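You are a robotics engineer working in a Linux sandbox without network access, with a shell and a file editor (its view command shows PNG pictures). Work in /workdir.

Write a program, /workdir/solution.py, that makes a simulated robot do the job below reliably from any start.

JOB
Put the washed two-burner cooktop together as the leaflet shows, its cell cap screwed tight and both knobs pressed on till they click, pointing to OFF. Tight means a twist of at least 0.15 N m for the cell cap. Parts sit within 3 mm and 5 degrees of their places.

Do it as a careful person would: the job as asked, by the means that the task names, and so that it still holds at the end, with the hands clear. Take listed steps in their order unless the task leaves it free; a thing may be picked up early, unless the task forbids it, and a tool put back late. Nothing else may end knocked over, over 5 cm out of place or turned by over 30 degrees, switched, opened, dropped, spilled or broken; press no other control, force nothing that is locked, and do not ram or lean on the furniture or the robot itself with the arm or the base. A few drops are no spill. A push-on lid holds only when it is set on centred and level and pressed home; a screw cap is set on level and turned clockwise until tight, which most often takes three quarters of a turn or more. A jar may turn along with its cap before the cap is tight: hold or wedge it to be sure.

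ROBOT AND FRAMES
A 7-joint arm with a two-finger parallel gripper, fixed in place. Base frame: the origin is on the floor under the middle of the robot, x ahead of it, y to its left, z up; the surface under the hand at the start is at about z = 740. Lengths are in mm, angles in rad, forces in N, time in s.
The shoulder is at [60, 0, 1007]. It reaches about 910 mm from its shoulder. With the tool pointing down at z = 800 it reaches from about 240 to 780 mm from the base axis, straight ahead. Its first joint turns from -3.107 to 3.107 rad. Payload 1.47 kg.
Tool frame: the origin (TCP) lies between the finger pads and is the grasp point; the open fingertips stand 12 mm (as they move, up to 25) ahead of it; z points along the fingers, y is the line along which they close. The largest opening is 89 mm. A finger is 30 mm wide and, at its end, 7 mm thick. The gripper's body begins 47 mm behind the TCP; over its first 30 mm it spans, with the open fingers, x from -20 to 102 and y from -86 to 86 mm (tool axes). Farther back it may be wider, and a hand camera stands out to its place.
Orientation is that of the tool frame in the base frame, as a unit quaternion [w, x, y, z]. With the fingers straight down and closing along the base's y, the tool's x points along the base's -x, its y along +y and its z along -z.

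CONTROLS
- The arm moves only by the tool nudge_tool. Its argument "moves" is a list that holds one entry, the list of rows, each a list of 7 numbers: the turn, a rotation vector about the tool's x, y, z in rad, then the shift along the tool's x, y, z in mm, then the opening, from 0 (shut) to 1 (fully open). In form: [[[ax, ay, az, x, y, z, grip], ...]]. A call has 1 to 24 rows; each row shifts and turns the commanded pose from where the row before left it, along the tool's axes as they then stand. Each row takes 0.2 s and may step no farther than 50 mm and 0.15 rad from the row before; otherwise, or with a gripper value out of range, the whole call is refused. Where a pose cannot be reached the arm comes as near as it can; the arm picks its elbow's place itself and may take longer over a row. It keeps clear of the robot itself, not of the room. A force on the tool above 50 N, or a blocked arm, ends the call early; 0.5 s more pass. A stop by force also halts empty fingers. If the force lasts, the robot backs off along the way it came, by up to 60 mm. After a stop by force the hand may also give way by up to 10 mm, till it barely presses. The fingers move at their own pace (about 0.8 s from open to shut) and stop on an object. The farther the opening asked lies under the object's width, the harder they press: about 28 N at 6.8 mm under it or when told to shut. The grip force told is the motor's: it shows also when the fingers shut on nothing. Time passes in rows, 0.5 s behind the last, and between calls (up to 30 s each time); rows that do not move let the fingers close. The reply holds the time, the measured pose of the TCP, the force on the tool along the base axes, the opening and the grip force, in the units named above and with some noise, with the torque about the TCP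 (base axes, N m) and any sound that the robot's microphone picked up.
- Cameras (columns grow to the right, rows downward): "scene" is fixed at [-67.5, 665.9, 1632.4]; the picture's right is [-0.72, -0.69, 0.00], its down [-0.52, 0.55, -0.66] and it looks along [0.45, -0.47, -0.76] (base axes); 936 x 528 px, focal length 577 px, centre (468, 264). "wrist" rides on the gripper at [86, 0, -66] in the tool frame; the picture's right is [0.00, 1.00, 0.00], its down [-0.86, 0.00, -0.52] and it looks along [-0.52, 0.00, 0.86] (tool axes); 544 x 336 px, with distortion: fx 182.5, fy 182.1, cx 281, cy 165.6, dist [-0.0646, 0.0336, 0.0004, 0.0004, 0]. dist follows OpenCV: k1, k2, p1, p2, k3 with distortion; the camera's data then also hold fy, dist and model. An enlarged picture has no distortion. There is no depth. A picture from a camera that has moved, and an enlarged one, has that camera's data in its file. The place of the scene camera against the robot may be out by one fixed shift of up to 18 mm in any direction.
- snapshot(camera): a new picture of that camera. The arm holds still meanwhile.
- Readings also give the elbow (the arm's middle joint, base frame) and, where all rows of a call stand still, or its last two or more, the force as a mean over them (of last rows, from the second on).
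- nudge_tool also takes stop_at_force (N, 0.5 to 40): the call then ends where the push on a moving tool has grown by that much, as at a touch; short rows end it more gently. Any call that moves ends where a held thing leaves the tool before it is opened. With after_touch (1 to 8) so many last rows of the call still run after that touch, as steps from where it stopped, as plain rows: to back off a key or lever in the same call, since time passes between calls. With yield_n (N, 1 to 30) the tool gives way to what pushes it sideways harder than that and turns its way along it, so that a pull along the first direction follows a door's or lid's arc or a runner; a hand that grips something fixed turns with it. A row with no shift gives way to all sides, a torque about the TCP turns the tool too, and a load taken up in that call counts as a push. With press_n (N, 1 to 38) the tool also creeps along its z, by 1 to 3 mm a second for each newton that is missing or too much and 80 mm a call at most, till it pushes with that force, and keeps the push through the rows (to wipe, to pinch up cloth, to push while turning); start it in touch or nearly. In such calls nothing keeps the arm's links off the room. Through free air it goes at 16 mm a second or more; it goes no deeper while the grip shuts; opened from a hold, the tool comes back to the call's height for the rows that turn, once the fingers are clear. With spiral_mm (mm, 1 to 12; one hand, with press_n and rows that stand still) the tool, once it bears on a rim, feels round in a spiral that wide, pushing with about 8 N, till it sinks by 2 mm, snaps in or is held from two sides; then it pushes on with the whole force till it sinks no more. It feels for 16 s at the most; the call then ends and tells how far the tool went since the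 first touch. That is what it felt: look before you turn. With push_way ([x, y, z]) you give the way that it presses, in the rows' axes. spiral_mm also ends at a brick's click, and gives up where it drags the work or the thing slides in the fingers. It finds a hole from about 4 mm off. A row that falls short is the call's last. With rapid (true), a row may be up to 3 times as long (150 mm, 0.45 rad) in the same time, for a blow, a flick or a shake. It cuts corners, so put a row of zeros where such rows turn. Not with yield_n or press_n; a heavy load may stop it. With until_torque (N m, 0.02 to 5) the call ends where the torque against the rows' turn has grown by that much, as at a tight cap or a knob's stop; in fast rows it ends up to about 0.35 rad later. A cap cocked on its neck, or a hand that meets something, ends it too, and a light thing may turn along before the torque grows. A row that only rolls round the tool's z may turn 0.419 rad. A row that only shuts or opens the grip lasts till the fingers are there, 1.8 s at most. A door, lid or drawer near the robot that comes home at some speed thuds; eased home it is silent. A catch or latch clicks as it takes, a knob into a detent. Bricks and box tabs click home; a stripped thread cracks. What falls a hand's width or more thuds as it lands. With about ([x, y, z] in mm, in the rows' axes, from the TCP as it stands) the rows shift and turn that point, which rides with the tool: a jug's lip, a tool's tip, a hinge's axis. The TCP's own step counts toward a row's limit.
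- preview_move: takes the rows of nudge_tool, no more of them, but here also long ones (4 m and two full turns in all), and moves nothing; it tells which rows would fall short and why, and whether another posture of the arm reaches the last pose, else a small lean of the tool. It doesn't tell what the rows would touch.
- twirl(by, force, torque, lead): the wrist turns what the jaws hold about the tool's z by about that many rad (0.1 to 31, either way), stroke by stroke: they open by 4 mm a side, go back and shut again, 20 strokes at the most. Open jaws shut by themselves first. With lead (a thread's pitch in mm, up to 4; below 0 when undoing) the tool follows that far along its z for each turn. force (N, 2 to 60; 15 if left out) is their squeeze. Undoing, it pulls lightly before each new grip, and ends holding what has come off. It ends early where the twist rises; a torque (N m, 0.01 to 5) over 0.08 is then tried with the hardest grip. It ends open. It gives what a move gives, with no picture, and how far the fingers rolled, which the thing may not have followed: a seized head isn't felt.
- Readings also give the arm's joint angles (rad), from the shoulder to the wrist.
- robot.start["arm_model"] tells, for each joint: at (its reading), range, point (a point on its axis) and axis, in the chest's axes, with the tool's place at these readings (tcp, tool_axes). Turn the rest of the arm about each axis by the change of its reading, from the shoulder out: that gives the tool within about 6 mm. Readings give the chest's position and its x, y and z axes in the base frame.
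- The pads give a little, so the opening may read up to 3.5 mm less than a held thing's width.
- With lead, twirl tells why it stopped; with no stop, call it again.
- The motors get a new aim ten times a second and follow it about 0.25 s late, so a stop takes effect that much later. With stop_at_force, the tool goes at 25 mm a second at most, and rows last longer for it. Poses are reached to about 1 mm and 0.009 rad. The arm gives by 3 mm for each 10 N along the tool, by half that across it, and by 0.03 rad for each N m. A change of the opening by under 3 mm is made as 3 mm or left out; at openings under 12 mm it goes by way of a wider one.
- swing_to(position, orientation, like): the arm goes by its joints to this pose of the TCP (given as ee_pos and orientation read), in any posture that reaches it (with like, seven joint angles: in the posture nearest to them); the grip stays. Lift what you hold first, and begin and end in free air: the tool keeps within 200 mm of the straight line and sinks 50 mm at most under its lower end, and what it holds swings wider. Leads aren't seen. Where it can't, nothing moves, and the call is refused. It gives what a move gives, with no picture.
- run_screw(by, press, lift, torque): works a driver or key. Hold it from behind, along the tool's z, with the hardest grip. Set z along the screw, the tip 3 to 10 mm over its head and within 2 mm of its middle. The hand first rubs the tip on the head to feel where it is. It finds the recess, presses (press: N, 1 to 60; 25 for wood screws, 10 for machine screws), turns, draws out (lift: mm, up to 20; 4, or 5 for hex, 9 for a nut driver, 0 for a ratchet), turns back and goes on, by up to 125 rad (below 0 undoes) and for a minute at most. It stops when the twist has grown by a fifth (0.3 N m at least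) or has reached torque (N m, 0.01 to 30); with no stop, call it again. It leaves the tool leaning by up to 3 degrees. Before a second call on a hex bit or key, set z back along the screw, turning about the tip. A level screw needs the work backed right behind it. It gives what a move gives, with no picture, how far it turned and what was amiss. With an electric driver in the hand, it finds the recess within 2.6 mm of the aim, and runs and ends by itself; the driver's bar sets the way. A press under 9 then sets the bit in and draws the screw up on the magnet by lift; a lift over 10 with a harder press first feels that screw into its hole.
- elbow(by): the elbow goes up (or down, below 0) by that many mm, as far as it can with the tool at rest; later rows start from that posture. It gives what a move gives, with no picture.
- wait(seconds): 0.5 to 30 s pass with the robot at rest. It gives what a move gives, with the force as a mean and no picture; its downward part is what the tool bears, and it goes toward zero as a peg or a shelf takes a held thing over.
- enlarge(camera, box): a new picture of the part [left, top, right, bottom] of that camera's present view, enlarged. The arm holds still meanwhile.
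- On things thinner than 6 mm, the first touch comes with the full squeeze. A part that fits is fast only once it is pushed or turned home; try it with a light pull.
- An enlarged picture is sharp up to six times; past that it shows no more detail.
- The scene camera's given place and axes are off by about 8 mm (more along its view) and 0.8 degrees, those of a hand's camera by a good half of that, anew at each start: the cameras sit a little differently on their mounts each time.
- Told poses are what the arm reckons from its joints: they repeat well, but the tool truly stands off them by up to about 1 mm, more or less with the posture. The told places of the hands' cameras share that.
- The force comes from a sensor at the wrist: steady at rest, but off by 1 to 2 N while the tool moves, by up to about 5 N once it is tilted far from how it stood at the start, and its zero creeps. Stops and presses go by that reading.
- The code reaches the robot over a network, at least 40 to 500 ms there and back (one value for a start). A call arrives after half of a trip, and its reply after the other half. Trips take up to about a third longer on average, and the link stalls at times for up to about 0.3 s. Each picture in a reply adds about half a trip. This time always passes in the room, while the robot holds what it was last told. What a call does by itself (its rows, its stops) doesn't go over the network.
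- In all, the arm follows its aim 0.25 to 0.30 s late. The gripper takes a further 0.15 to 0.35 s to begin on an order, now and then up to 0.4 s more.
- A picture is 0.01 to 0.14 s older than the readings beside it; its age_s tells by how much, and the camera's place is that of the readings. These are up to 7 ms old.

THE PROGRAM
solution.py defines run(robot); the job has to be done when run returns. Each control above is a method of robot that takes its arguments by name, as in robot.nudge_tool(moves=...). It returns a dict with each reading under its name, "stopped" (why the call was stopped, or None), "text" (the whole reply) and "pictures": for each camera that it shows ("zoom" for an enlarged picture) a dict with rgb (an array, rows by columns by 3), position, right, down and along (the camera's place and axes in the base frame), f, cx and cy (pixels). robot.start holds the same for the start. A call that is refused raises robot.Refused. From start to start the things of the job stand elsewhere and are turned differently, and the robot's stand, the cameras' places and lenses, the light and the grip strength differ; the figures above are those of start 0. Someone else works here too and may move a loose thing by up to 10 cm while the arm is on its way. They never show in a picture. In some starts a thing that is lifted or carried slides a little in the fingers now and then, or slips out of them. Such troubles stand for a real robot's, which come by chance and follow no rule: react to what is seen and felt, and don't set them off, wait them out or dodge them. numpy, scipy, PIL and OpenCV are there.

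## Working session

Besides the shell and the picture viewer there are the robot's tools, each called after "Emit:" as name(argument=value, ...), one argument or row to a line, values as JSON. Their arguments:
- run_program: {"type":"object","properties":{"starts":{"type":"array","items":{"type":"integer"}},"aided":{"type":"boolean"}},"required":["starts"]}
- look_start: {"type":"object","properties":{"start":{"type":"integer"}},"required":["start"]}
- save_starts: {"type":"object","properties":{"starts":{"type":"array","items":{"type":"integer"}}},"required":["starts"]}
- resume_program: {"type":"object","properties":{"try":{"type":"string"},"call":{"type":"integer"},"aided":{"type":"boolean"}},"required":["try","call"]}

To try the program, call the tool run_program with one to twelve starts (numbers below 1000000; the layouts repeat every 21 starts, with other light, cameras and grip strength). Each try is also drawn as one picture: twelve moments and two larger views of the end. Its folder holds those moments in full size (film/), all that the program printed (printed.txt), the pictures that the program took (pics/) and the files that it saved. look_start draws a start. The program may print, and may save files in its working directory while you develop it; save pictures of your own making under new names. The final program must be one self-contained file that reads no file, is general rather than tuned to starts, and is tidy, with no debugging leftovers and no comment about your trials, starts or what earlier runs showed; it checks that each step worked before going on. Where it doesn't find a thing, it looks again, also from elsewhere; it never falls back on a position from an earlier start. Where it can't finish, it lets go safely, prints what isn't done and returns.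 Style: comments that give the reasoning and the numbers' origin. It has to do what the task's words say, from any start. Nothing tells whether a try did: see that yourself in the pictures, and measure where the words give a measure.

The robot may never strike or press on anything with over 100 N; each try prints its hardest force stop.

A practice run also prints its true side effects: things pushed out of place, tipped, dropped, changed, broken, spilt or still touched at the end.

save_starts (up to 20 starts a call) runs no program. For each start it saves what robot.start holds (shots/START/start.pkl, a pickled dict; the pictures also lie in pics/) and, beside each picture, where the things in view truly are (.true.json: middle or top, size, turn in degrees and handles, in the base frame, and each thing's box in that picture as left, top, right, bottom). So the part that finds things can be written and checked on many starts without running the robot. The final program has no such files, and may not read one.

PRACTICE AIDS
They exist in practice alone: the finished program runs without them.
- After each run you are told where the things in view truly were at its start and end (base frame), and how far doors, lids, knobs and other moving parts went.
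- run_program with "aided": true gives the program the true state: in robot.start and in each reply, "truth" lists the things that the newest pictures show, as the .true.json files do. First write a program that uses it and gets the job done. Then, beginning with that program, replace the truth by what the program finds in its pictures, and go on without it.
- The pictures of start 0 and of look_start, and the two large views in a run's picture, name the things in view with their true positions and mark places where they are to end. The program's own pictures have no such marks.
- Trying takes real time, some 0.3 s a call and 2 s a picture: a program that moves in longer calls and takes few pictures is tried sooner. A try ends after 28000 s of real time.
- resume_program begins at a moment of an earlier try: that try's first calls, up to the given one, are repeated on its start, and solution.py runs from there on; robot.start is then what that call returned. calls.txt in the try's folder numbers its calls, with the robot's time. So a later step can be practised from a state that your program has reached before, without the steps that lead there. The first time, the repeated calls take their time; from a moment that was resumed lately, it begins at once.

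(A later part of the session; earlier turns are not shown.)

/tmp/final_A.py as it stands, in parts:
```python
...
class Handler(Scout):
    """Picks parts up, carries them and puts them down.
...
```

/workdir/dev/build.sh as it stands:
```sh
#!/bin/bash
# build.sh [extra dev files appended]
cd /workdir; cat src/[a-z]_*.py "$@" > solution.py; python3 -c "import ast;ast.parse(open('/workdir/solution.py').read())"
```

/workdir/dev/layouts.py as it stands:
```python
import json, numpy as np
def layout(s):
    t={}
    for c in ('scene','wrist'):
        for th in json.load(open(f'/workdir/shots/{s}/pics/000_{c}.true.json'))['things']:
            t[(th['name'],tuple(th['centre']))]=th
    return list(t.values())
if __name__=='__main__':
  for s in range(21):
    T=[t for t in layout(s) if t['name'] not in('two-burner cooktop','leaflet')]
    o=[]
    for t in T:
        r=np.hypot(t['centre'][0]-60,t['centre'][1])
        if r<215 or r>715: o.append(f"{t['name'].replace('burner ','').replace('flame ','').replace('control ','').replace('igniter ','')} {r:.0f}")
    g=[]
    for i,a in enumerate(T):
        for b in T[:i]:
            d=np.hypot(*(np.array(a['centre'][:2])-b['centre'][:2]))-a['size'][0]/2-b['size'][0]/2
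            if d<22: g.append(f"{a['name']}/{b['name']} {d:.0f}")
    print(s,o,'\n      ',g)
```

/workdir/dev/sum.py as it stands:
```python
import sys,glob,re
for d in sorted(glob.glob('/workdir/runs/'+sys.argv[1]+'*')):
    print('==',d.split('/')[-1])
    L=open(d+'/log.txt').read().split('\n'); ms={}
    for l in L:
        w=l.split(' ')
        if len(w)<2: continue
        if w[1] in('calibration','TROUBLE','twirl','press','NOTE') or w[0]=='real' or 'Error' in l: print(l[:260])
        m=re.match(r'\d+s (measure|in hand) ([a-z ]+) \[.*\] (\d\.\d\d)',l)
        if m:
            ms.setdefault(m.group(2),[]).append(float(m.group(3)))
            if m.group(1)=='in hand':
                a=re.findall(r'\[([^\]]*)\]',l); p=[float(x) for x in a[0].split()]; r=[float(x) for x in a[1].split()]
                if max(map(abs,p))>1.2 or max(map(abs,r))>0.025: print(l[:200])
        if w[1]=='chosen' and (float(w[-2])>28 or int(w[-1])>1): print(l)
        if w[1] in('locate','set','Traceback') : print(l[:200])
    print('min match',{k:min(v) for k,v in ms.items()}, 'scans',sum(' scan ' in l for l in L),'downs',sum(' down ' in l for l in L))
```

Emit:
run_program(
  starts=[51,52,53,54,55,56,57,58,59,60,61,62],
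)

```text
start 51: the program ran to its end; ended at 1244 s after 495 calls; force stops 0; side effects: none; picture: runs/034_start51/film.png
truly, at the start (base frame, mm): drip ring middle [673.0, 504.0, 748.0], turned -71.0 degrees; large burner cup middle [298.0, 25.0, 756.0], turned -62.0 degrees; large flame ring middle [215.0, 129.0, 748.0], turned 96.0 degrees; large flame cover middle [248.0, -159.0, 747.0], turned -100.0 degrees; pot stand middle [329.0, 588.0, 773.0], turned 6.0 degrees; drip ring middle [716.0, -370.0, 748.0], turned -72.0 degrees; small burner cup middle [302.0, 151.0, 756.0], turned -134.0 degrees; small flame ring middle [238.0, -80.0, 748.0], turned 71.0 degrees; small flame cover middle [225.0, 295.0, 747.0], turned -134.0 degrees; pot stand middle [358.0, -348.0, 773.0], turned -152.0 degrees; igniter cell middle [503.0, 460.0, 765.0], turned -7.0 degrees; control knob middle [269.0, 733.0, 753.0], turned -77.0 degrees; control knob middle [479.0, -516.0, 753.0], turned 172.0 degrees; cell cap middle [395.0, -539.0, 751.0], turned -58.0 degrees
truly, at the end (base frame, mm): drip ring middle [531.0, 250.0, 823.0], turned -86.0 degrees; large burner cup middle [530.0, 251.0, 833.0], turned -28.0 degrees; large flame ring middle [530.0, 251.0, 851.0], turned 80.0 degrees; large flame cover middle [530.0, 251.0, 861.0], turned -30.0 degrees; pot stand middle [530.0, 251.0, 848.0], turned 0.0 degrees; drip ring middle [530.0, -50.0, 823.0], turned -50.0 degrees; small burner cup middle [530.0, -50.0, 833.0], turned -173.0 degrees; small flame ring middle [531.0, -50.0, 851.0], turned 162.0 degrees; small flame cover middle [532.0, -50.0, 861.0], turned 167.0 degrees; pot stand middle [531.0, -50.0, 848.0], turned -180.0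 degrees; control knob middle [407.0, 140.0, 829.0], turned -90.0 degrees; control knob middle [407.0, 60.0, 829.0], turned -90.0 degrees; cell cap middle [610.0, 100.0, 826.0], turned 21.0 degrees; two-burner cooktop middle [515.0, 85.0, 786.0], turned -90.0 degrees; leaflet middle [833.0, 38.0, 873.0], turned -86.0 degrees
The cooktop is put together.

start 52: the program ran to its end; ended at 1424 s after 591 calls; force stops 0; side effects: none; picture: runs/034_start52/film.png
truly, at the start (base frame, mm): drip ring middle [648.0, 452.0, 748.0], turned -81.0 degrees; large burner cup middle [309.0, -11.0, 756.0], turned 43.0 degrees; large flame ring middle [309.0, 125.0, 748.0], turned -132.0 degrees; large flame cover middle [224.0, -124.0, 747.0], turned -107.0 degrees; pot stand middle [374.0, 449.0, 773.0], turned -93.0 degrees; drip ring middle [674.0, -483.0, 748.0], turned 84.0 degrees; small burner cup middle [304.0, 219.0, 756.0], turned 95.0 degrees; small flame ring middle [319.0, -195.0, 748.0], turned 172.0 degrees; small flame cover middle [210.0, 24.0, 747.0], turned 40.0 degrees; pot stand middle [343.0, -444.0, 773.0], turned -39.0 degrees; igniter cell middle [240.0, 618.0, 765.0], turned 164.0 degrees; control knob middle [458.0, 619.0, 753.0], turned 166.0 degrees; control knob middle [707.0, -299.0, 753.0], turned 19.0 degrees; cell cap middle [295.0, -611.0, 751.0], turned 119.0 degrees; two-burner cooktop middle [515.0, -15.0, 786.0], turned -90.0 degrees
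truly, at the end (base frame, mm): drip ring middle [530.0, 151.0, 823.0], turned -106.0 degrees; large burner cup middle [530.0, 150.0, 833.0], turned 55.0 degrees; large flame ring middle [531.0, 151.0, 851.0], turned 6.0 degrees; large flame cover middle [531.0, 151.0, 861.0], turned -49.0 degrees; pot stand middle [530.0, -150.0, 848.0], turned 90.0 degrees; drip ring middle [530.0, -149.0, 823.0], turned 107.0 degrees; small burner cup middle [531.0, -150.0, 833.0], turned 32.0 degrees; small flame ring middle [530.0, -150.0, 851.0], turned -28.0 degrees; small flame cover middle [530.0, -150.0, 861.0], turned 12.0 degrees; pot stand middle [530.0, 150.0, 848.0], turned 90.0 degrees; control knob middle [407.0, -40.0, 829.0], turned -90.0 degrees; control knob middle [407.0, 40.0, 829.0], turned -90.0 degrees; cell cap middle [610.0, 0.0, 826.0], turned -170.0 degrees; two-burner cooktop middle [515.0, -15.0, 786.0], turned -90.0 degrees; leaflet middle [825.0, -16.0, 873.0], turned -87.0 degrees
Trying again: the fingers did not get down to the drip ring.
The cooktop is put together.

start 53: the program ran to its end; ended at 1185 s after 512 calls; force stops 0; side effects: none; picture: runs/034_start53/film.png
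truly, at the start (base frame, mm): drip ring middle [600.0, 416.0, 748.0], turned -88.0 degrees; large burner cup middle [289.0, -44.0, 756.0], turned -107.0 degrees; large flame ring middle [276.0, 60.0, 748.0], turned -87.0 degrees; large flame cover middle [263.0, -222.0, 747.0], turned 46.0 degrees; pot stand middle [355.0, 415.0, 773.0], turned 174.0 degrees; drip ring middle [772.0, -350.0, 748.0], turned -3.0 degrees; small burner cup middle [240.0, 269.0, 756.0], turned 0.0 degrees; small flame ring middle [254.0, -129.0, 748.0], turned 94.0 degrees; small flame cover middle [304.0, 193.0, 747.0], turned -59.0 degrees; pot stand middle [387.0, -427.0, 773.0], turned -62.0 degrees; igniter cell middle [287.0, 661.0, 765.0], turned 90.0 degrees; control knob middle [309.0, 556.0, 753.0], turned -115.0 degrees; control knob middle [408.0, -591.0, 753.0], turned -41.0 degrees; cell cap middle [285.0, -649.0, 751.0], turned -2.0 degrees; two-burner cooktop middle [515.0, -15.0, 786.0], turned -90.0 degrees
truly, at the end (base frame, mm): drip ring middle [531.0, 150.0, 823.0], turned -116.0 degrees; large burner cup middle [530.0, 150.0, 833.0], turned -71.0 degrees; large flame ring middle [530.0, 150.0, 851.0], turned 166.0 degrees; large flame cover middle [530.0, 150.0, 861.0], turned 118.0 degrees; pot stand middle [530.0, 150.0, 848.0], turned 180.0 degrees; drip ring middle [531.0, -149.0, 823.0], turned -19.0 degrees; small burner cup middle [530.0, -150.0, 833.0], turned -73.0 degrees; small flame ring middle [531.0, -150.0, 851.0], turned 94.0 degrees; small flame cover middle [531.0, -150.0, 861.0], turned -98.0 degrees; pot stand middle [530.0, -150.0, 848.0], turned -90.0 degrees; control knob middle [407.0, 40.0, 829.0], turned -90.0 degrees; control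 knob middle [407.0, -40.0, 829.0], turned -90.0 degrees; cell cap middle [610.0, 0.0, 826.0], turned 90.0 degrees; two-burner cooktop middle [515.0, -15.0, 786.0], turned -90.0 degrees; leaflet middle [855.0, 88.0, 873.0], turned -78.0 degrees
Trying again: the drip ring is not between the fingers.
The cooktop is put together.

start 54: the program ran to its end; ended at 1217 s after 510 calls; force stops 0; side effects: none; picture: runs/034_start54/film.png
truly, at the start (base frame, mm): drip ring middle [728.0, 460.0, 748.0], turned 134.0 degrees; large burner cup middle [310.0, -61.0, 756.0], turned -107.0 degrees; large flame ring middle [305.0, 69.0, 748.0], turned 162.0 degrees; large flame cover middle [256.0, -278.0, 747.0], turned -40.0 degrees; pot stand middle [365.0, 418.0, 773.0], turned -37.0 degrees; drip ring middle [560.0, -409.0, 748.0], turned -90.0 degrees; small burner cup middle [281.0, 169.0, 756.0], turned -42.0 degrees; small flame ring middle [298.0, -158.0, 748.0], turned -56.0 degrees; small flame cover middle [269.0, 252.0, 747.0], turned 18.0 degrees; pot stand middle [300.0, -447.0, 773.0], turned -18.0 degrees; igniter cell middle [225.0, 600.0, 765.0], turned 135.0 degrees; control knob middle [422.0, 607.0, 753.0], turned -98.0 degrees; control knob middle [595.0, -576.0, 753.0], turned -163.0 degrees; cell cap middle [463.0, -580.0, 751.0], turned 55.0 degrees; two-burner cooktop middle [515.0, -15.0, 786.0], turned -90.0 degrees
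truly, at the end (base frame, mm): drip ring middle [530.0, 150.0, 823.0], turned 119.0 degrees; large burner cup middle [530.0, 150.0, 833.0], turned -84.0 degrees; large flame ring middle [531.0, 151.0, 851.0], turned 20.0 degrees; large flame cover middle [531.0, 151.0, 861.0], turned 30.0 degrees; pot stand middle [530.0, 151.0, 848.0], turned -90.0 degrees; drip ring middle [531.0, -151.0, 823.0], turned -66.0 degrees; small burner cup middle [531.0, -150.0, 833.0], turned -93.0 degrees; small flame ring middle [531.0, -150.0, 851.0], turned 71.0 degrees; small flame cover middle [531.0, -150.0, 861.0], turned -55.0 degrees; pot stand middle [530.0, -151.0, 848.0], turned 0.0 degrees; control knob middle [407.0, 40.0, 829.0], turned -90.0 degrees; control knob middle [407.0, -40.0, 829.0], turned -90.0 degrees; cell cap middle [610.0, 0.0, 826.0], turned 124.0 degrees; two-burner cooktop middle [515.0, -15.0, 786.0], turned -90.0 degrees; leaflet middle [908.0, 95.0, 873.0], turned -92.0 degrees
The cooktop is put together.

start 55: the program ran to its end; ended at 1070 s after 492 calls; force stops 0; side effects: none; picture: runs/034_start55/film.png
truly, at the start (base frame, mm): drip ring middle [696.0, 422.0, 748.0], turned -59.0 degrees; large burner cup middle [315.0, 17.0, 756.0], turned -12.0 degrees; large flame ring middle [250.0, 261.0, 748.0], turned -92.0 degrees; large flame cover middle [248.0, -187.0, 747.0], turned 98.0 degrees; pot stand middle [349.0, 450.0, 773.0], turned -33.0 degrees; drip ring middle [678.0, -442.0, 748.0], turned 110.0 degrees; small burner cup middle [230.0, -11.0, 756.0], turned 60.0 degrees; small flame ring middle [309.0, -92.0, 748.0], turned -156.0 degrees; small flame cover middle [241.0, 132.0, 747.0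], turned -106.0 degrees; pot stand middle [386.0, -431.0, 773.0], turned -38.0 degrees; igniter cell middle [326.0, 622.0, 765.0], turned -62.0 degrees; control knob middle [520.0, 572.0, 753.0], turned 7.0 degrees; control knob middle [367.0, -636.0, 753.0], turned -26.0 degrees; cell cap middle [275.0, -634.0, 751.0], turned -16.0 degrees
truly, at the end (base frame, mm): drip ring middle [531.0, 150.0, 823.0], turned -75.0 degrees; large burner cup middle [530.0, 150.0, 833.0], turned 45.0 degrees; large flame ring middle [531.0, 150.0, 851.0], turned -108.0 degrees; large flame cover middle [531.0, 150.0, 861.0], turned 155.0 degrees; pot stand middle [530.0, 151.0, 848.0], turned 0.0 degrees; drip ring middle [531.0, -150.0, 823.0], turned 134.0 degrees; small burner cup middle [530.0, -150.0, 833.0], turned 44.0 degrees; small flame ring middle [531.0, -150.0, 851.0], turned -7.0 degrees; small flame cover middle [531.0, -150.0, 861.0], turned -157.0 degrees; pot stand middle [530.0, -150.0, 848.0], turned 0.0 degrees; control knob middle [407.0, 40.0, 829.0], turned -90.0 degrees; control knob middle [407.0, -40.0, 829.0], turned -89.0 degrees; cell cap middle [610.0, 0.0, 826.0], turned 54.0 degrees; two-burner cooktop middle [515.0, -15.0, 786.0], turned -90.0 degrees; leaflet middle [846.0, 29.0, 873.0], turned -91.0 degrees
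The cooktop is put together.

start 56: the program ran to its end; ended at 315 s after 183 calls; force stops 0; side effects: none; picture: runs/034_start56/film.png
truly, at the start (base frame, mm): drip ring middle [567.0, 411.0, 748.0], turned -179.0 degrees; large burner cup middle [319.0, 26.0, 756.0], turned 111.0 degrees; large flame ring middle [299.0, 222.0, 748.0], turned -69.0 degrees; large flame cover middle [317.0, -227.0, 747.0], turned -94.0 degrees; pot stand middle [332.0, 421.0, 773.0], turned -44.0 degrees; drip ring middle [630.0, -442.0, 748.0], turned -67.0 degrees; small burner cup middle [207.0, -27.0, 756.0], turned 104.0 degrees; small flame ring middle [297.0, -142.0, 748.0], turned -32.0 degrees; small flame cover middle [300.0, 124.0, 747.0], turned -43.0 degrees; pot stand middle [333.0, -442.0, 773.0], turned -46.0 degrees; igniter cell middle [265.0, 602.0, 765.0], turned -176.0 degrees; control knob middle [507.0, 608.0, 753.0], turned 164.0 degrees; control knob middle [574.0, -607.0, 753.0], turned 47.0 degrees; cell cap middle [350.0, -611.0, 751.0], turned -97.0 degrees
truly, at the end (base frame, mm): drip ring middle [566.0, 411.0, 748.0], turned -179.0 degrees; large burner cup middle [319.0, 26.0, 756.0], turned 111.0 degrees; large flame ring middle [299.0, 222.0, 748.0], turned -69.0 degrees; large flame cover middle [317.0, -227.0, 747.0], turned -94.0 degrees; pot stand middle [332.0, 421.0, 773.0], turned -44.0 degrees; drip ring middle [630.0, -442.0, 748.0], turned -67.0 degrees; small burner cup middle [207.0, -27.0, 756.0], turned 104.0 degrees; small flame ring middle [297.0, -142.0, 748.0], turned -32.0 degrees; small flame cover middle [300.0, 124.0, 747.0], turned -43.0 degrees; pot stand middle [333.0, -442.0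, 773.0], turned -46.0 degrees; igniter cell middle [528.0, 369.0, 764.0], turned 147.0 degrees; control knob middle [507.0, 608.0, 753.0], turned 164.0 degrees; control knob middle [574.0, -607.0, 753.0], turned 47.0 degrees; cell cap middle [350.0, -611.0, 751.0], turned -97.0 degrees; two-burner cooktop middle [515.0, -15.0, 786.0], turned -90.0 degrees
Trying again: the cell has slipped out of the fingers.
Trying again: the hand cannot get to where the cell has to go.
Trying again: the hand cannot get to where the cell has to go.
Trying again: the hand cannot get to where the cell has to go.
Trying again: the hand cannot get to where the cell has to go.
Trying again: the hand cannot get to where the cell has to go.
Trying again: the hand cannot get to where the cell has to go.
Trying again: the hand cannot get to where the cell has to go.
Trying again: the hand cannot get to where the cell has to go.
Trying again: the hand cannot get to where the cell has to go.
Trying again: the hand cannot get to where the cell has to go.
Trying again: the hand cannot get to where the cell has to go.
Trying again: the hand cannot get to where the cell has to go.
Trying again: the hand cannot get to where the cell has to go.
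Trying again: the hand cannot get to where the cell has to go.
Stopped: the hand cannot get to where the cell has to go. Not done: cell on the holder, cap on the holder, drip ring on the large socket, drip ring on the small socket, large cup on the large socket, small cup on the small socket, large ring on the large socket, small ring on the small socket, large cover on the large socket, small cover on the small socket, pot stand on the large socket, pot stand on the small socket, knob on the left spindle, knob on the right spindle.

start 57: the program ran to its end; ended at 1114 s after 493 calls; force stops 0; side effects: none; picture: runs/034_start57/film.png
truly, at the start (base frame, mm): drip ring middle [574.0, 476.0, 748.0], turned -34.0 degrees; large burner cup middle [303.0, 13.0, 756.0], turned 39.0 degrees; large flame ring middle [236.0, 152.0, 748.0], turned 171.0 degrees; large flame cover middle [320.0, -288.0, 747.0], turned -91.0 degrees; pot stand middle [294.0, 413.0, 773.0], turned -179.0 degrees; drip ring middle [673.0, -426.0, 748.0], turned -21.0 degrees; small burner cup middle [320.0, 124.0, 756.0], turned -108.0 degrees; small flame ring middle [311.0, -193.0, 748.0], turned 129.0 degrees; small flame cover middle [315.0, 242.0, 747.0], turned -94.0 degrees; pot stand middle [315.0, -462.0, 773.0], turned -142.0 degrees; igniter cell middle [439.0, 631.0, 765.0], turned 75.0 degrees; control knob middle [423.0, 491.0, 753.0], turned 82.0 degrees; control knob middle [473.0, -646.0, 753.0], turned 145.0 degrees; cell cap middle [350.0, -646.0, 751.0], turned -42.0 degrees; two-burner cooktop middle [515.0, -15.0, 786.0], turned -90.0 degrees
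truly, at the end (base frame, mm): drip ring middle [530.0, 149.0, 823.0], turned -61.0 degrees; large burner cup middle [531.0, 150.0, 833.0], turned -161.0 degrees; large flame ring middle [531.0, 150.0, 851.0], turned 143.0 degrees; large flame cover middle [531.0, 150.0, 861.0], turned 47.0 degrees; pot stand middle [531.0, 150.0, 848.0], turned 180.0 degrees; drip ring middle [530.0, -150.0, 823.0], turned 3.0 degrees; small burner cup middle [531.0, -149.0, 833.0], turned -135.0 degrees; small flame ring middle [531.0, -150.0, 851.0], turned -82.0 degrees; small flame cover middle [531.0, -150.0, 861.0], turned 89.0 degrees; pot stand middle [530.0, -150.0, 848.0], turned -90.0 degrees; control knob middle [407.0, 40.0, 829.0], turned -90.0 degrees; control knob middle [407.0, -40.0, 829.0], turned -91.0 degrees; cell cap middle [610.0, 0.0, 826.0], turned 32.0 degrees; two-burner cooktop middle [515.0, -15.0, 786.0], turned -90.0 degrees; leaflet middle [875.0, 128.0, 873.0], turned -84.0 degrees
The cooktop is put together.

start 58: the program ran to its end; ended at 1452 s after 647 calls; force stops 0; side effects: none; picture: runs/034_start58/film.png
truly, at the start (base frame, mm): drip ring middle [675.0, 494.0, 748.0], turned 9.0 degrees; large burner cup middle [242.0, -55.0, 756.0], turned -89.0 degrees; large flame ring middle [294.0, 249.0, 748.0], turned -114.0 degrees; large flame cover middle [285.0, -142.0, 747.0], turned -113.0 degrees; pot stand middle [341.0, 531.0, 773.0], turned -40.0 degrees; drip ring middle [661.0, -312.0, 748.0], turned -93.0 degrees; small burner cup middle [289.0, 165.0, 756.0], turned 179.0 degrees; small flame ring middle [328.0, -45.0, 748.0], turned -92.0 degrees; small flame cover middle [266.0, 337.0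, 747.0], turned -103.0 degrees; pot stand middle [338.0, -332.0, 773.0], turned -45.0 degrees; igniter cell middle [303.0, 701.0, 765.0], turned -94.0 degrees; control knob middle [410.0, 727.0, 753.0], turned -146.0 degrees; control knob middle [592.0, -462.0, 753.0], turned -75.0 degrees; cell cap middle [464.0, -536.0, 751.0], turned -114.0 degrees; two-burner cooktop middle [515.0, 85.0, 786.0], turned -90.0 degrees
truly, at the end (base frame, mm): drip ring middle [529.0, 250.0, 823.0], turned -7.0 degrees; large burner cup middle [530.0, 251.0, 833.0], turned -43.0 degrees; large flame ring middle [530.0, 251.0, 851.0], turned 114.0 degrees; large flame cover middle [530.0, 250.0, 861.0], turned -3.0 degrees; pot stand middle [529.0, 250.0, 848.0], turned -90.0 degrees; drip ring middle [530.0, -50.0, 823.0], turned -82.0 degrees; small burner cup middle [531.0, -50.0, 833.0], turned 140.0 degrees; small flame ring middle [530.0, -50.0, 851.0], turned -73.0 degrees; small flame cover middle [530.0, -50.0, 861.0], turned -165.0 degrees; pot stand middle [531.0, -50.0, 848.0], turned 0.0 degrees; control knob middle [407.0, 140.0, 829.0], turned -90.0 degrees; control knob middle [407.0, 60.0, 829.0], turned -90.0 degrees; cell cap middle [610.0, 100.0, 826.0], turned -40.0 degrees; two-burner cooktop middle [515.0, 85.0, 786.0], turned -90.0 degrees; leaflet middle [846.0, 109.0, 873.0], turned -94.0 degrees
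Trying again: the fingers shut to 0 mm on the small ring.
Trying again: the large cover does not sit on its seat.
Trying again: the knob has slipped out of the fingers.
The cooktop is put together.

start 59: the program ran to its end; ended at 1284 s after 580 calls; force stops 0; side effects: none; picture: runs/034_start59/film.png
truly, at the start (base frame, mm): drip ring middle [670.0, 306.0, 748.0], turned 132.0 degrees; large burner cup middle [241.0, -117.0, 756.0], turned 92.0 degrees; large flame ring middle [263.0, 72.0, 748.0], turned -124.0 degrees; large flame cover middle [232.0, -370.0, 747.0], turned -100.0 degrees; pot stand middle [360.0, 370.0, 773.0], turned 95.0 degrees; drip ring middle [640.0, -559.0, 748.0], turned -136.0 degrees; small burner cup middle [328.0, 221.0, 756.0], turned -67.0 degrees; small flame ring middle [279.0, -265.0, 748.0], turned 41.0 degrees; small flame cover middle [274.0, -40.0, 747.0], turned 119.0 degrees; pot stand middle [354.0, -533.0, 773.0], turned -41.0 degrees; igniter cell middle [324.0, 504.0, 765.0], turned -126.0 degrees; control knob middle [565.0, 489.0, 753.0], turned -110.0 degrees; control knob middle [265.0, -709.0, 753.0], turned 99.0 degrees; cell cap middle [361.0, -713.0, 751.0], turned 52.0 degrees; two-burner cooktop middle [515.0, -115.0, 786.0], turned -90.0 degrees
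truly, at the end (base frame, mm): drip ring middle [531.0, 50.0, 823.0], turned 68.0 degrees; large burner cup middle [530.0, 50.0, 833.0], turned 149.0 degrees; large flame ring middle [531.0, 50.0, 851.0], turned -163.0 degrees; large flame cover middle [531.0, 50.0, 861.0], turned 7.0 degrees; pot stand middle [530.0, 51.0, 848.0], turned 90.0 degrees; drip ring middle [530.0, -249.0, 823.0], turned -124.0 degrees; small burner cup middle [530.0, -250.0, 833.0], turned -107.0 degrees; small flame ring middle [531.0, -250.0, 851.0], turned 144.0 degrees; small flame cover middle [531.0, -250.0, 861.0], turned 142.0 degrees; pot stand middle [530.0, -250.0, 848.0], turned 0.0 degrees; control knob middle [407.0, -60.0, 829.0], turned -90.0 degrees; control knob middle [407.0, -140.0, 829.0], turned -90.0 degrees; cell cap middle [610.0, -100.0, 826.0], turned 112.0 degrees; two-burner cooktop middle [515.0, -115.0, 786.0], turned -90.0 degrees; leaflet middle [838.0, -54.0, 873.0], turned -106.0 degrees
Trying again: the drip ring has slipped out of the fingers.
Trying again: the large cover has slipped out of the fingers.
Trying again: the knob is not between the fingers.
The cooktop is put together.

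start 60: the program ran to its end; ended at 1099 s after 491 calls; force stops 0; side effects: none; picture: runs/034_start60/film.png
truly, at the start (base frame, mm): drip ring middle [676.0, 450.0, 748.0], turned -157.0 degrees; large burner cup middle [205.0, -7.0, 756.0], turned 83.0 degrees; large flame ring middle [284.0, 113.0, 748.0], turned 42.0 degrees; large flame cover middle [297.0, -164.0, 747.0], turned -82.0 degrees; pot stand middle [327.0, 451.0, 773.0], turned 65.0 degrees; drip ring middle [565.0, -405.0, 748.0], turned -89.0 degrees; small burner cup middle [297.0, 18.0, 756.0], turned 131.0 degrees; small flame ring middle [319.0, -73.0, 748.0], turned -151.0 degrees; small flame cover middle [287.0, 211.0, 747.0], turned -59.0 degrees; pot stand middle [340.0, -430.0, 773.0], turned -45.0 degrees; igniter cell middle [522.0, 547.0, 765.0], turned -60.0 degrees; control knob middle [429.0, 635.0, 753.0], turned -94.0 degrees; control knob middle [502.0, -538.0, 753.0], turned -180.0 degrees; cell cap middle [377.0, -627.0, 751.0], turned 64.0 degrees
truly, at the end (base frame, mm): drip ring middle [531.0, 150.0, 823.0], turned 174.0 degrees; large burner cup middle [531.0, 150.0, 833.0], turned 117.0 degrees; large flame ring middle [531.0, 150.0, 851.0], turned -78.0 degrees; large flame cover middle [531.0, 151.0, 861.0], turned -48.0 degrees; pot stand middle [531.0, 150.0, 848.0], turned 90.0 degrees; drip ring middle [531.0, -150.0, 823.0], turned -65.0 degrees; small burner cup middle [530.0, -150.0, 833.0], turned 126.0 degrees; small flame ring middle [530.0, -149.0, 851.0], turned -14.0 degrees; small flame cover middle [531.0, -150.0, 861.0], turned -122.0 degrees; pot stand middle [530.0, -150.0, 848.0], turned 0.0 degrees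; control knob middle [407.0, -40.0, 829.0], turned -91.0 degrees; control knob middle [407.0, 40.0, 829.0], turned -90.0 degrees; cell cap middle [610.0, 0.0, 826.0], turned 132.0 degrees; two-burner cooktop middle [515.0, -15.0, 786.0], turned -90.0 degrees; leaflet middle [864.0, 25.0, 873.0], turned -99.0 degrees
The cooktop is put together.

start 61: the program ran to its end; ended at 1106 s after 480 calls; force stops 0; side effects: none; picture: runs/034_start61/film.png
truly, at the start (base frame, mm): drip ring middle [613.0, 493.0, 748.0], turned 86.0 degrees; large burner cup middle [305.0, -5.0, 756.0], turned -86.0 degrees; large flame ring middle [328.0, -113.0, 748.0], turned 6.0 degrees; large flame cover middle [358.0, -302.0, 747.0], turned -90.0 degrees; pot stand middle [341.0, 427.0, 773.0], turned 164.0 degrees; drip ring middle [708.0, -410.0, 748.0], turned 95.0 degrees; small burner cup middle [374.0, 229.0, 756.0], turned 25.0 degrees; small flame ring middle [330.0, -194.0, 748.0], turned 101.0 degrees; small flame cover middle [510.0, 345.0, 747.0], turned 40.0 degrees; pot stand middle [420.0, -447.0, 773.0], turned -170.0 degrees; igniter cell middle [461.0, 579.0, 765.0], turned 17.0 degrees; control knob middle [386.0, 592.0, 753.0], turned -75.0 degrees; control knob middle [295.0, -632.0, 753.0], turned -159.0 degrees; cell cap middle [464.0, -592.0, 751.0], turned 141.0 degrees; two-burner cooktop middle [565.0, -15.0, 786.0], turned -90.0 degrees
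truly, at the end (base frame, mm): drip ring middle [580.0, 151.0, 823.0], turned 59.0 degrees; large burner cup middle [580.0, 151.0, 833.0], turned -39.0 degrees; large flame ring middle [581.0, 151.0, 851.0], turned 155.0 degrees; large flame cover middle [581.0, 151.0, 861.0], turned -55.0 degrees; pot stand middle [580.0, 150.0, 848.0], turned 180.0 degrees; drip ring middle [581.0, -149.0, 823.0], turned 107.0 degrees; small burner cup middle [581.0, -149.0, 833.0], turned -3.0 degrees; small flame ring middle [581.0, -150.0, 851.0], turned -167.0 degrees; small flame cover middle [581.0, -150.0, 861.0], turned -45.0 degrees; pot stand middle [581.0, -150.0, 848.0], turned -180.0 degrees; control knob middle [457.0, 40.0, 829.0], turned -89.0 degrees; control knob middle [457.0, -40.0, 829.0], turned -89.0 degrees; cell cap middle [660.0, 0.0, 826.0], turned -160.0 degrees; two-burner cooktop middle [565.0, -15.0, 786.0], turned -90.0 degrees; leaflet middle [927.0, 107.0, 873.0], turned -79.0 degrees
The cooktop is put together.

start 62: the program ran to its end; ended at 1190 s after 547 calls; force stops 0; side effects: none; picture: runs/034_start62/film.png
truly, at the start (base frame, mm): drip ring middle [657.0, 407.0, 748.0], turned -168.0 degrees; large burner cup middle [302.0, 79.0, 756.0], turned 17.0 degrees; large flame ring middle [259.0, 235.0, 748.0], turned -112.0 degrees; large flame cover middle [238.0, -259.0, 747.0], turned -102.0 degrees; pot stand middle [393.0, 464.0, 773.0], turned -77.0 degrees; drip ring middle [654.0, -477.0, 748.0], turned -7.0 degrees; small burner cup middle [262.0, -84.0, 756.0], turned 3.0 degrees; small flame ring middle [308.0, -165.0, 748.0], turned 46.0 degrees; small flame cover middle [215.0, 425.0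, 747.0], turned 138.0 degrees; pot stand middle [379.0, -454.0, 773.0], turned -52.0 degrees; igniter cell middle [336.0, 213.0, 765.0], turned -27.0 degrees; control knob middle [399.0, 634.0, 753.0], turned -114.0 degrees; control knob middle [460.0, -616.0, 753.0], turned -71.0 degrees; cell cap middle [269.0, -635.0, 751.0], turned 39.0 degrees; two-burner cooktop middle [515.0, -15.0, 786.0], turned -90.0 degrees
truly, at the end (base frame, mm): drip ring middle [530.0, 150.0, 823.0], turned 176.0 degrees; large burner cup middle [530.0, 150.0, 833.0], turned -34.0 degrees; large flame ring middle [531.0, 151.0, 851.0], turned -140.0 degrees; large flame cover middle [531.0, 151.0, 861.0], turned -33.0 degrees; pot stand middle [530.0, 150.0, 848.0], turned -90.0 degrees; drip ring middle [531.0, -150.0, 823.0], turned 16.0 degrees; small burner cup middle [531.0, -150.0, 833.0], turned 3.0 degrees; small flame ring middle [531.0, -150.0, 851.0], turned -96.0 degrees; small flame cover middle [531.0, -150.0, 861.0], turned 53.0 degrees; pot stand middle [530.0, -150.0, 848.0], turned 0.0 degrees; control knob middle [407.0, 40.0, 829.0], turned -90.0 degrees; control knob middle [407.0, -40.0, 829.0], turned -90.0 degrees; cell cap middle [610.0, 0.0, 826.0], turned 109.0 degrees; two-burner cooktop middle [515.0, -15.0, 786.0], turned -90.0 degrees; leaflet middle [860.0, -71.0, 873.0], turned -97.0 degrees
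Trying again: the knob is not between the fingers.
The cooktop is put together.
```

View /workdir/runs/034_start56/film.png

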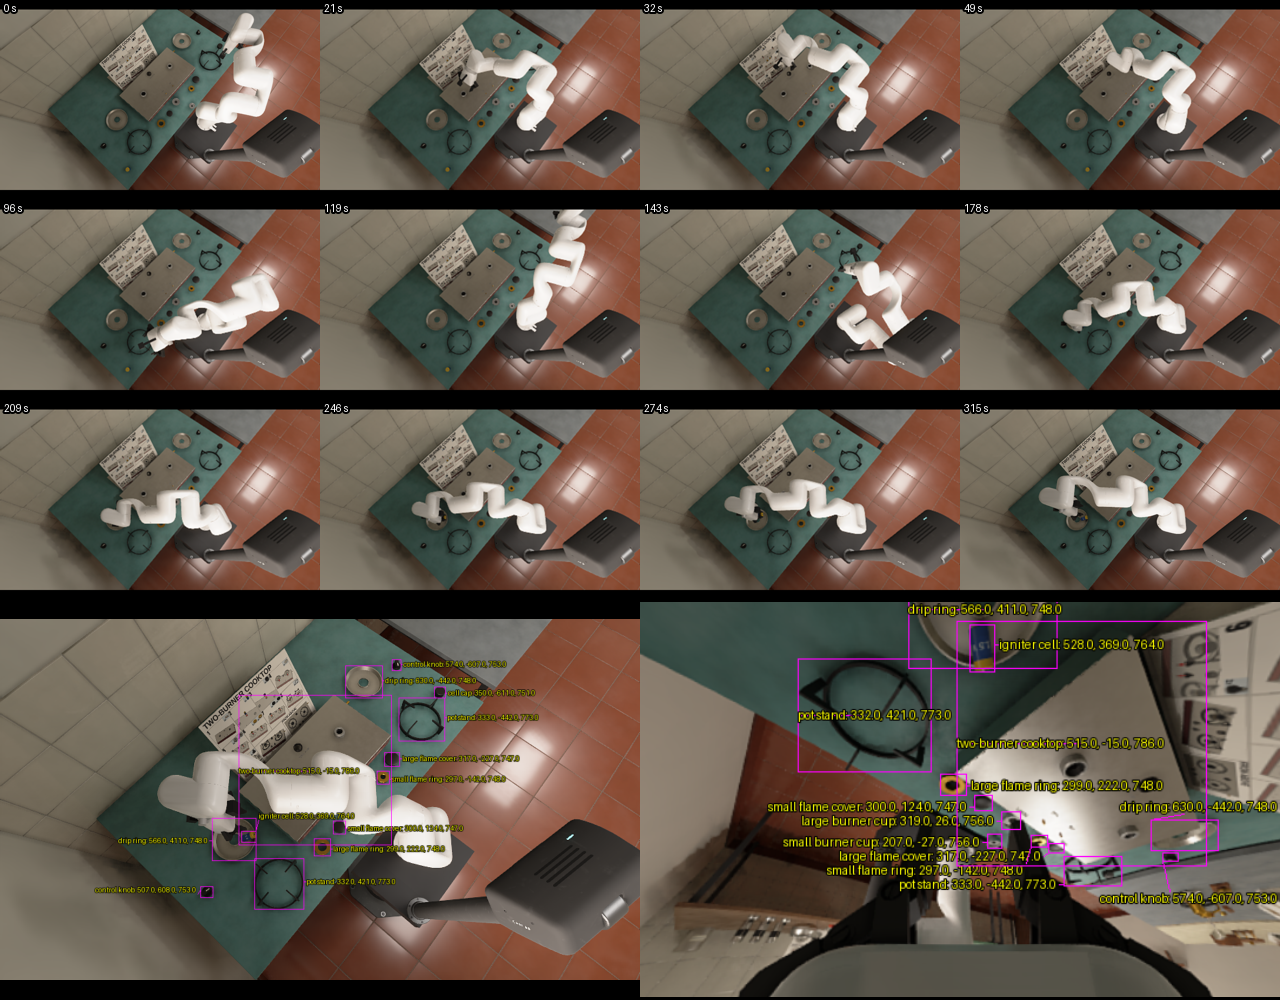

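```bash
cd /workdir; ls runs/034_start56 runs/034_start56/pics | tail -30; sed -n 85,190p runs/034_start56/calls.txt | awk '{printf "%s:%s:%s ", $1,$2,$4}'
```

```text
144_zoom.json
144_zoom.png
149_zoom.json
149_zoom.png
153_zoom.json
153_zoom.png
157_zoom.json
157_zoom.png
162_zoom.json
162_zoom.png
166_zoom.json
166_zoom.png
171_zoom.json
171_zoom.png
175_zoom.json
175_zoom.png
179_zoom.json
179_zoom.png
184_zoom.json
184_zoom.png
188_zoom.json
188_zoom.png
192_zoom.json
192_zoom.png
197_zoom.json
197_zoom.png
201_zoom.json
201_zoom.png
205_zoom.json
205_zoom.png
85:162.1:nudge_tool 86:163.7:nudge_tool 87:163.9:preview_move 88:177.6:nudge_tool 89:178.5:elbow 90:181.6:nudge_tool 91:182.6:wait 92:183.7:wait 93:184.8:wait 94:186.8:nudge_tool 95:188.5:swing_to 96:190.4:nudge_tool 97:191.3:elbow 98:191.4:enlarge 99:198.6:nudge_tool 100:199.5:elbow 101:200.6:wait 102:200.7:enlarge 103:206.3:nudge_tool 104:207.4:elbow 105:208.2:nudge_tool 106:209.1:elbow 107:210.2:wait 108:210.3:enlarge 109:215.7:preview_move 110:219.5:nudge_tool 111:220.4:elbow 112:221.4:wait 113:221.5:enlarge 114:223.0:nudge_tool 115:226.2:nudge_tool 116:226.3:enlarge 117:227.8:nudge_tool 118:229.0:nudge_tool 119:230.7:nudge_tool 120:231.8:wait 121:231.9:enlarge 122:233.8:wait 123:235.4:nudge_tool 124:236.5:wait 125:236.5:enlarge 126:238.4:wait 127:240.1:nudge_tool 128:241.1:wait 129:241.2:enlarge 130:243.4:wait 131:245.0:nudge_tool 132:246.1:wait 133:246.2:enlarge 134:248.1:wait 135:249.8:nudge_tool 136:250.8:wait 137:250.9:enlarge 138:253.0:wait 139:254.6:nudge_tool 140:255.9:wait 141:256.0:enlarge 142:257.9:wait 143:259.5:nudge_tool 144:260.6:wait 145:260.7:enlarge 146:262.7:wait 147:264.3:nudge_tool 148:265.4:wait 149:265.5:enlarge 150:267.5:wait 151:269.1:nudge_tool 152:270.2:wait 153:270.3:enlarge 154:272.3:wait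 155:273.9:nudge_tool 156:275.0:wait 157:275.1:enlarge 158:277.1:wait 159:278.7:nudge_tool 160:279.8:wait 161:279.9:enlarge 162:281.9:wait 163:283.5:nudge_tool 164:284.6:wait 165:284.7:enlarge 166:286.5:wait 167:288.1:nudge_tool 168:289.2:wait 169:289.3:enlarge 170:291.2:wait 171:292.8:nudge_tool 172:293.9:wait 173:294.0:enlarge 174:295.8:wait 175:297.4:nudge_tool 176:298.5:wait 177:298.6:enlarge 178:304.7:nudge_tool 179:308.6:nudge_tool 180:310.0:nudge_tool 181:311.8:nudge_tool 182:312.9:wait 183:314.7:nudge_tool 
```

```bash
cd /workdir && ls runs/034_start56/pics/*.png | sed -n 20,45p | tr '\n' ' '; python3 - <<'EOF'
import glob
from PIL import Image, ImageDraw
fs=sorted(glob.glob('/workdir/runs/034_start56/pics/*_zoom.png'))
fs=fs[-22:-13]
W,H=480,297
m=Image.new('RGB',(W*3,H*3))
for i,f in enumerate(fs):
    im=Image.open(f).convert('RGB').resize((W,H)); ImageDraw.Draw(im).text((5,5),f.split('/')[-1],fill='yellow'); m.paste(im,(W*(i%3),H*(i//3)))
m.save('/tmp/m.png')
EOF
```

```text
runs/034_start56/pics/071_zoom.png runs/034_start56/pics/075_zoom.png runs/034_start56/pics/078_zoom.png runs/034_start56/pics/082_zoom.png runs/034_start56/pics/085_zoom.png runs/034_start56/pics/089_zoom.png runs/034_start56/pics/098_zoom.png runs/034_start56/pics/101_zoom.png runs/034_start56/pics/118_zoom.png runs/034_start56/pics/123_zoom.png runs/034_start56/pics/130_zoom.png runs/034_start56/pics/136_zoom.png runs/034_start56/pics/139_zoom.png runs/034_start56/pics/144_zoom.png runs/034_start56/pics/149_zoom.png runs/034_start56/pics/153_zoom.png runs/034_start56/pics/157_zoom.png runs/034_start56/pics/162_zoom.png runs/034_start56/pics/166_zoom.png runs/034_start56/pics/171_zoom.png runs/034_start56/pics/175_zoom.png runs/034_start56/pics/179_zoom.png runs/034_start56/pics/184_zoom.png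 runs/034_start56/pics/188_zoom.png runs/034_start56/pics/192_zoom.png runs/034_start56/pics/197_zoom.png 
```

View /tmp/m.png

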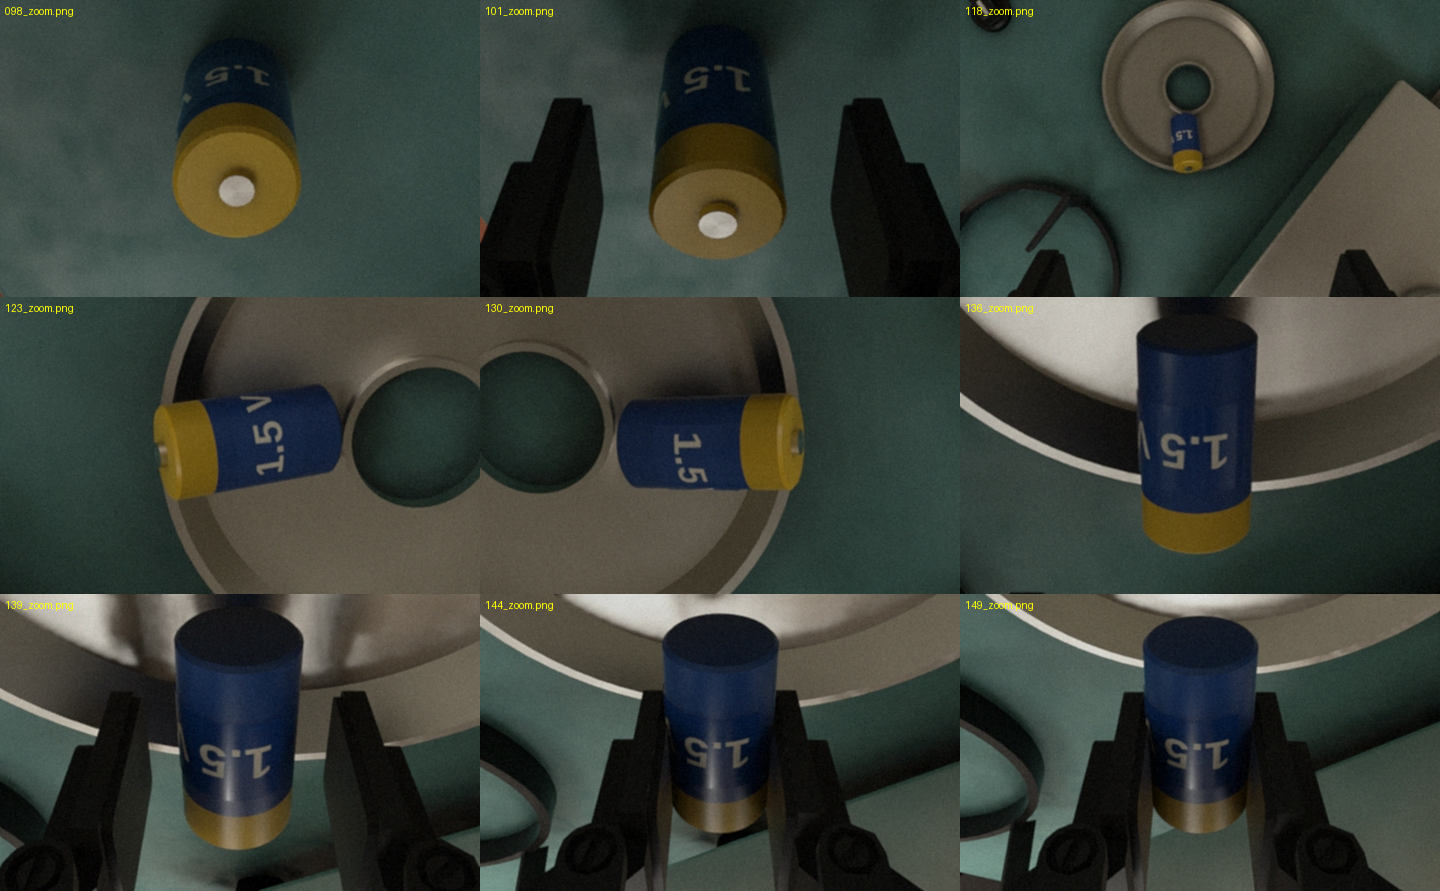

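```bash
cd /workdir && cat > /tmp/dump.py <<'EOF'


_cp = Handler.choose_place
def _choose_place(self, options):
    try:
        return _cp(self, options)
    except Trouble:
        part, grasp = self.load
        pickle.dump(dict(parts=[(p.kind, p.pose, p.fitted) for p in self.room.parts], cooktop=self.room.cooktop, first=self.room.first_places,
                         kind=part.kind, pose=part.pose, held=grasp.held, width=grasp.width, opening=grasp.opening, lying=grasp.lying, options=options, arm=self.arm.pose), open('state.pkl', 'wb'))
        raise KeyboardInterrupt
Handler.choose_place = _choose_place
EOF
dev/build.sh dev/t_debug.py /tmp/dump.py
```

```text
(no output)
```

Emit:
run_program(
  starts=[56],
)

```text
start 56: the program ran to its end; ended at 1143 s after 544 calls; force stops 0; side effects: none; picture: runs/035_start56/film.png
truly, at the start (base frame, mm): drip ring middle [567.0, 411.0, 748.0], turned -179.0 degrees; large burner cup middle [319.0, 26.0, 756.0], turned 111.0 degrees; large flame ring middle [299.0, 222.0, 748.0], turned -69.0 degrees; large flame cover middle [317.0, -227.0, 747.0], turned -94.0 degrees; pot stand middle [332.0, 421.0, 773.0], turned -44.0 degrees; drip ring middle [630.0, -442.0, 748.0], turned -67.0 degrees; small burner cup middle [207.0, -27.0, 756.0], turned 104.0 degrees; small flame ring middle [297.0, -142.0, 748.0], turned -32.0 degrees; small flame cover middle [300.0, 124.0, 747.0], turned -43.0 degrees; pot stand middle [333.0, -442.0, 773.0], turned -46.0 degrees; igniter cell middle [265.0, 602.0, 765.0], turned -176.0 degrees; control knob middle [507.0, 608.0, 753.0], turned 164.0 degrees; control knob middle [574.0, -607.0, 753.0], turned 47.0 degrees; cell cap middle [350.0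, -611.0, 751.0], turned -97.0 degrees
truly, at the end (base frame, mm): drip ring middle [531.0, 150.0, 823.0], turned 161.0 degrees; large flame ring middle [531.0, 150.0, 851.0], turned 148.0 degrees; large flame cover middle [531.0, 151.0, 861.0], turned 89.0 degrees; pot stand middle [530.0, 150.0, 848.0], turned -90.0 degrees; drip ring middle [530.0, -150.0, 823.0], turned -44.0 degrees; small burner cup middle [530.0, -150.0, 833.0], turned 99.0 degrees; small flame ring middle [531.0, -150.0, 851.0], turned 82.0 degrees; small flame cover middle [532.0, -151.0, 861.0], turned -93.0 degrees; pot stand middle [531.0, -150.0, 848.0], turned 0.0 degrees; control knob middle [407.0, 40.0, 829.0], turned -90.0 degrees; control knob middle [407.0, -40.0, 829.0], turned -90.0 degrees; cell cap middle [610.0, 0.0, 826.0], turned -28.0 degrees; two-burner cooktop middle [515.0, -15.0, 786.0], turned -90.0 degrees; leaflet middle [782.0, 10.0, 873.0], turned -90.0 degrees
The cooktop is put together.
```

```bash
cd /workdir && cat dev/mock.py; cat runs/034_start56/pics/144_zoom.json; grep -c . runs/035_start56/log.txt; python3 dev/sum.py 035 | cut -c1-220
```

```text
# offline: a kinematic stand-in for the robot, to shake out planning bugs
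exec(open('/workdir/dev/views.py').read().split("if __name__")[0])
import sys,time; sys.path.insert(0,'/workdir/dev')
from layouts import layout
class R:
    class Refused(Exception): pass
    def __init__(s):
        s.start=pickle.load(open('/workdir/shots/0/start.pkl','rb')); s.pose=frame([430,0,1050],pointing_down(0)); s.t=0; s.w=88; s.track=[]
    def reply(s):
        x,y,z,w=Rotation.from_matrix(s.pose[:3,:3]).as_quat()
        return dict(ee_pos=at(s.pose).tolist(),orientation=[w,x,y,z],gripper_width=s.w,force=[0,0,0],text="",stopped=None,time_s=s.t,elbow=0,grasp_force=0,**{"joint angles":[0]*7})
    def nudge_tool(s,moves,**o):
        assert 1<=len(moves[0])<=24
        for r in moves[0]:
            assert np.linalg.norm(r[:3])<=.15 and np.linalg.norm(r[3:6])<=50, r
            s.pose=s.pose@frame(r[3:6],turn(r[:3])); s.t+=max(.2,np.linalg.norm(r[3:6])/25*('stop_at_force' in o)); s.track.append(s.pose)
        s.t+=.7; return s.reply()
    def elbow(s,by): s.t+=1; return s.reply()
    def wait(s,seconds): s.t+=seconds; return s.reply()
    def preview_move(s,moves): return dict(text='')
NAMES={'igniter cell':'cell','cell cap':'cap','control knob':'knob'}
def make(n):
    r=R(); j=Job(r); j.arm.note(r.reply()); T=layout(n)
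    c=([t for t in T if 'cooktop' in t['name']]+[dict(centre=[515,-15])])[0]['centre']
    j.room.set_cooktop({k:np.array(v)+[c[0],c[1]+15,815] for k,v in FIXTURES.items()})
    for t in T:
        k=NAMES.get(t['name'],t['name'].replace('burner ','').replace('flame ',''))
        if k in PART_COUNTS: j.room.parts.append(Thing(k,upright([*t['centre'][:2],740],np.radians(t['yaw']))))
    j.room.first_places=[at(p.pose).copy() for p in j.room.parts]
    j.measure=lambda *a,**k:True; j.check_hold=lambda:True; j.seated=lambda *a:True; j.inspect=lambda *a:True; j.screw=lambda c,s:s; j.press=lambda *a:None
    j.holding=lambda:True
    oc=j.choose
    def choose(part,o):
        g,p=oc(part,o); r.w=g.width if g else r.w; return g,p
    j.choose=choose
    return r,j
if __name__=='__main__':
    for n in map(int,sys.argv[1:]):
        r,j=make(n); t0=time.time()
        def rep(*a):
            if a[0] in('convey','TROUBLE','set down') or (a[0]=='chosen' and a[4]>8): print(f"{r.t:.0f}",*[round(x,1) if isinstance(x,float) else x for x in a],end=' | ')
        j.report=rep
        j.assemble(); print(flush=True,*('\n',n,len(j.done),'sim',r.t,'cpu',time.time()-t0))
{"position": [592.7, 445.9, 834.4], "right": [0.7016, -0.7127, 0.0035], "down": [-0.4764, -0.4652, 0.7462], "along": [-0.5301, -0.5251, -0.6658], "f": 548.6, "cx": 265.9, "cy": 50.8, "age_s": 0.049}193
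== 035_start56
57s calibration [-1.42  1.48 -9.93 -0.41 -0.04  0.09] [515.03  -0.24 815.03] 0.02 11 0.19 1.11 [ 0.88 -0.47  1.05] [ 86.49  -0.07 -65.8 ]
224s NOTE spiral [-2.32 -0.13 13.98] [ 0.9 -0.6  0.9] stopped in row 3: it sank and bears again, or is held from two sides; 
356s twirl 11.89 the twist at the wrist rose to the torque asked for [ 0.27  0.13 -4.99] []
528s NOTE spiral [-0.34  0.5  -1.07] [-4.1 -7.2  8.2] None
692s chosen large cover [  0.31 492.76 880.07  -0.     0.    -0.08] True 47.06 1
748s chosen small cover [ -0.31 495.21 882.88  -0.01  -0.06  -0.1 ] True 47.67 1
884s in hand pot stand [-1.25  0.12 -0.55] [-0.   -0.02  0.  ] 0.57 4.80 [v60]
938s set down [332.42 420.41 740.03] 0.00 0.00 [-0.16  0.28  0.12] [  0.99 504.85 777.5   -0.16  -0.2   -0.69]
997s press 22 [-0.05  0.1  -0.91] [ 0.5 -0.8  1.1] 1 stopped in row 16: the force o
1039s in hand knob [ 0.77  1.06 -1.17] [-0.04 -0.01 -0.02] 0.61 14.40 [v73]
1043s set down [ 435.76 -373.92  740.03] 0.00 0.00 [-0.35  0.21  0.34] [ -0.78 529.69 779.4   -0.3   -0.33  -0.8 ]
1097s press 22 [0.2  0.06 0.2 ] [-0.4 -0.9  1.2] 0 stopped in row 15: the force o
1102s press 30 [ 0.2   0.36 -2.  ] [ 1.9 -1.6 -0.6] 1 stopped in row 16: the force o
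real 973 cpu 108 {'low': 1068.0, 'j3': 0.909}
min match {'cell': 0.7, 'cap': 0.53, 'drip ring': 0.55, 'large cup': 0.66, 'small cup': 0.62, 'large ring': 0.76, 'small ring': 0.78, 'large cover': 0.7, 'small cover': 0.7, 'pot stand': 0.43, 'knob': 0.59} scans 11 down
```

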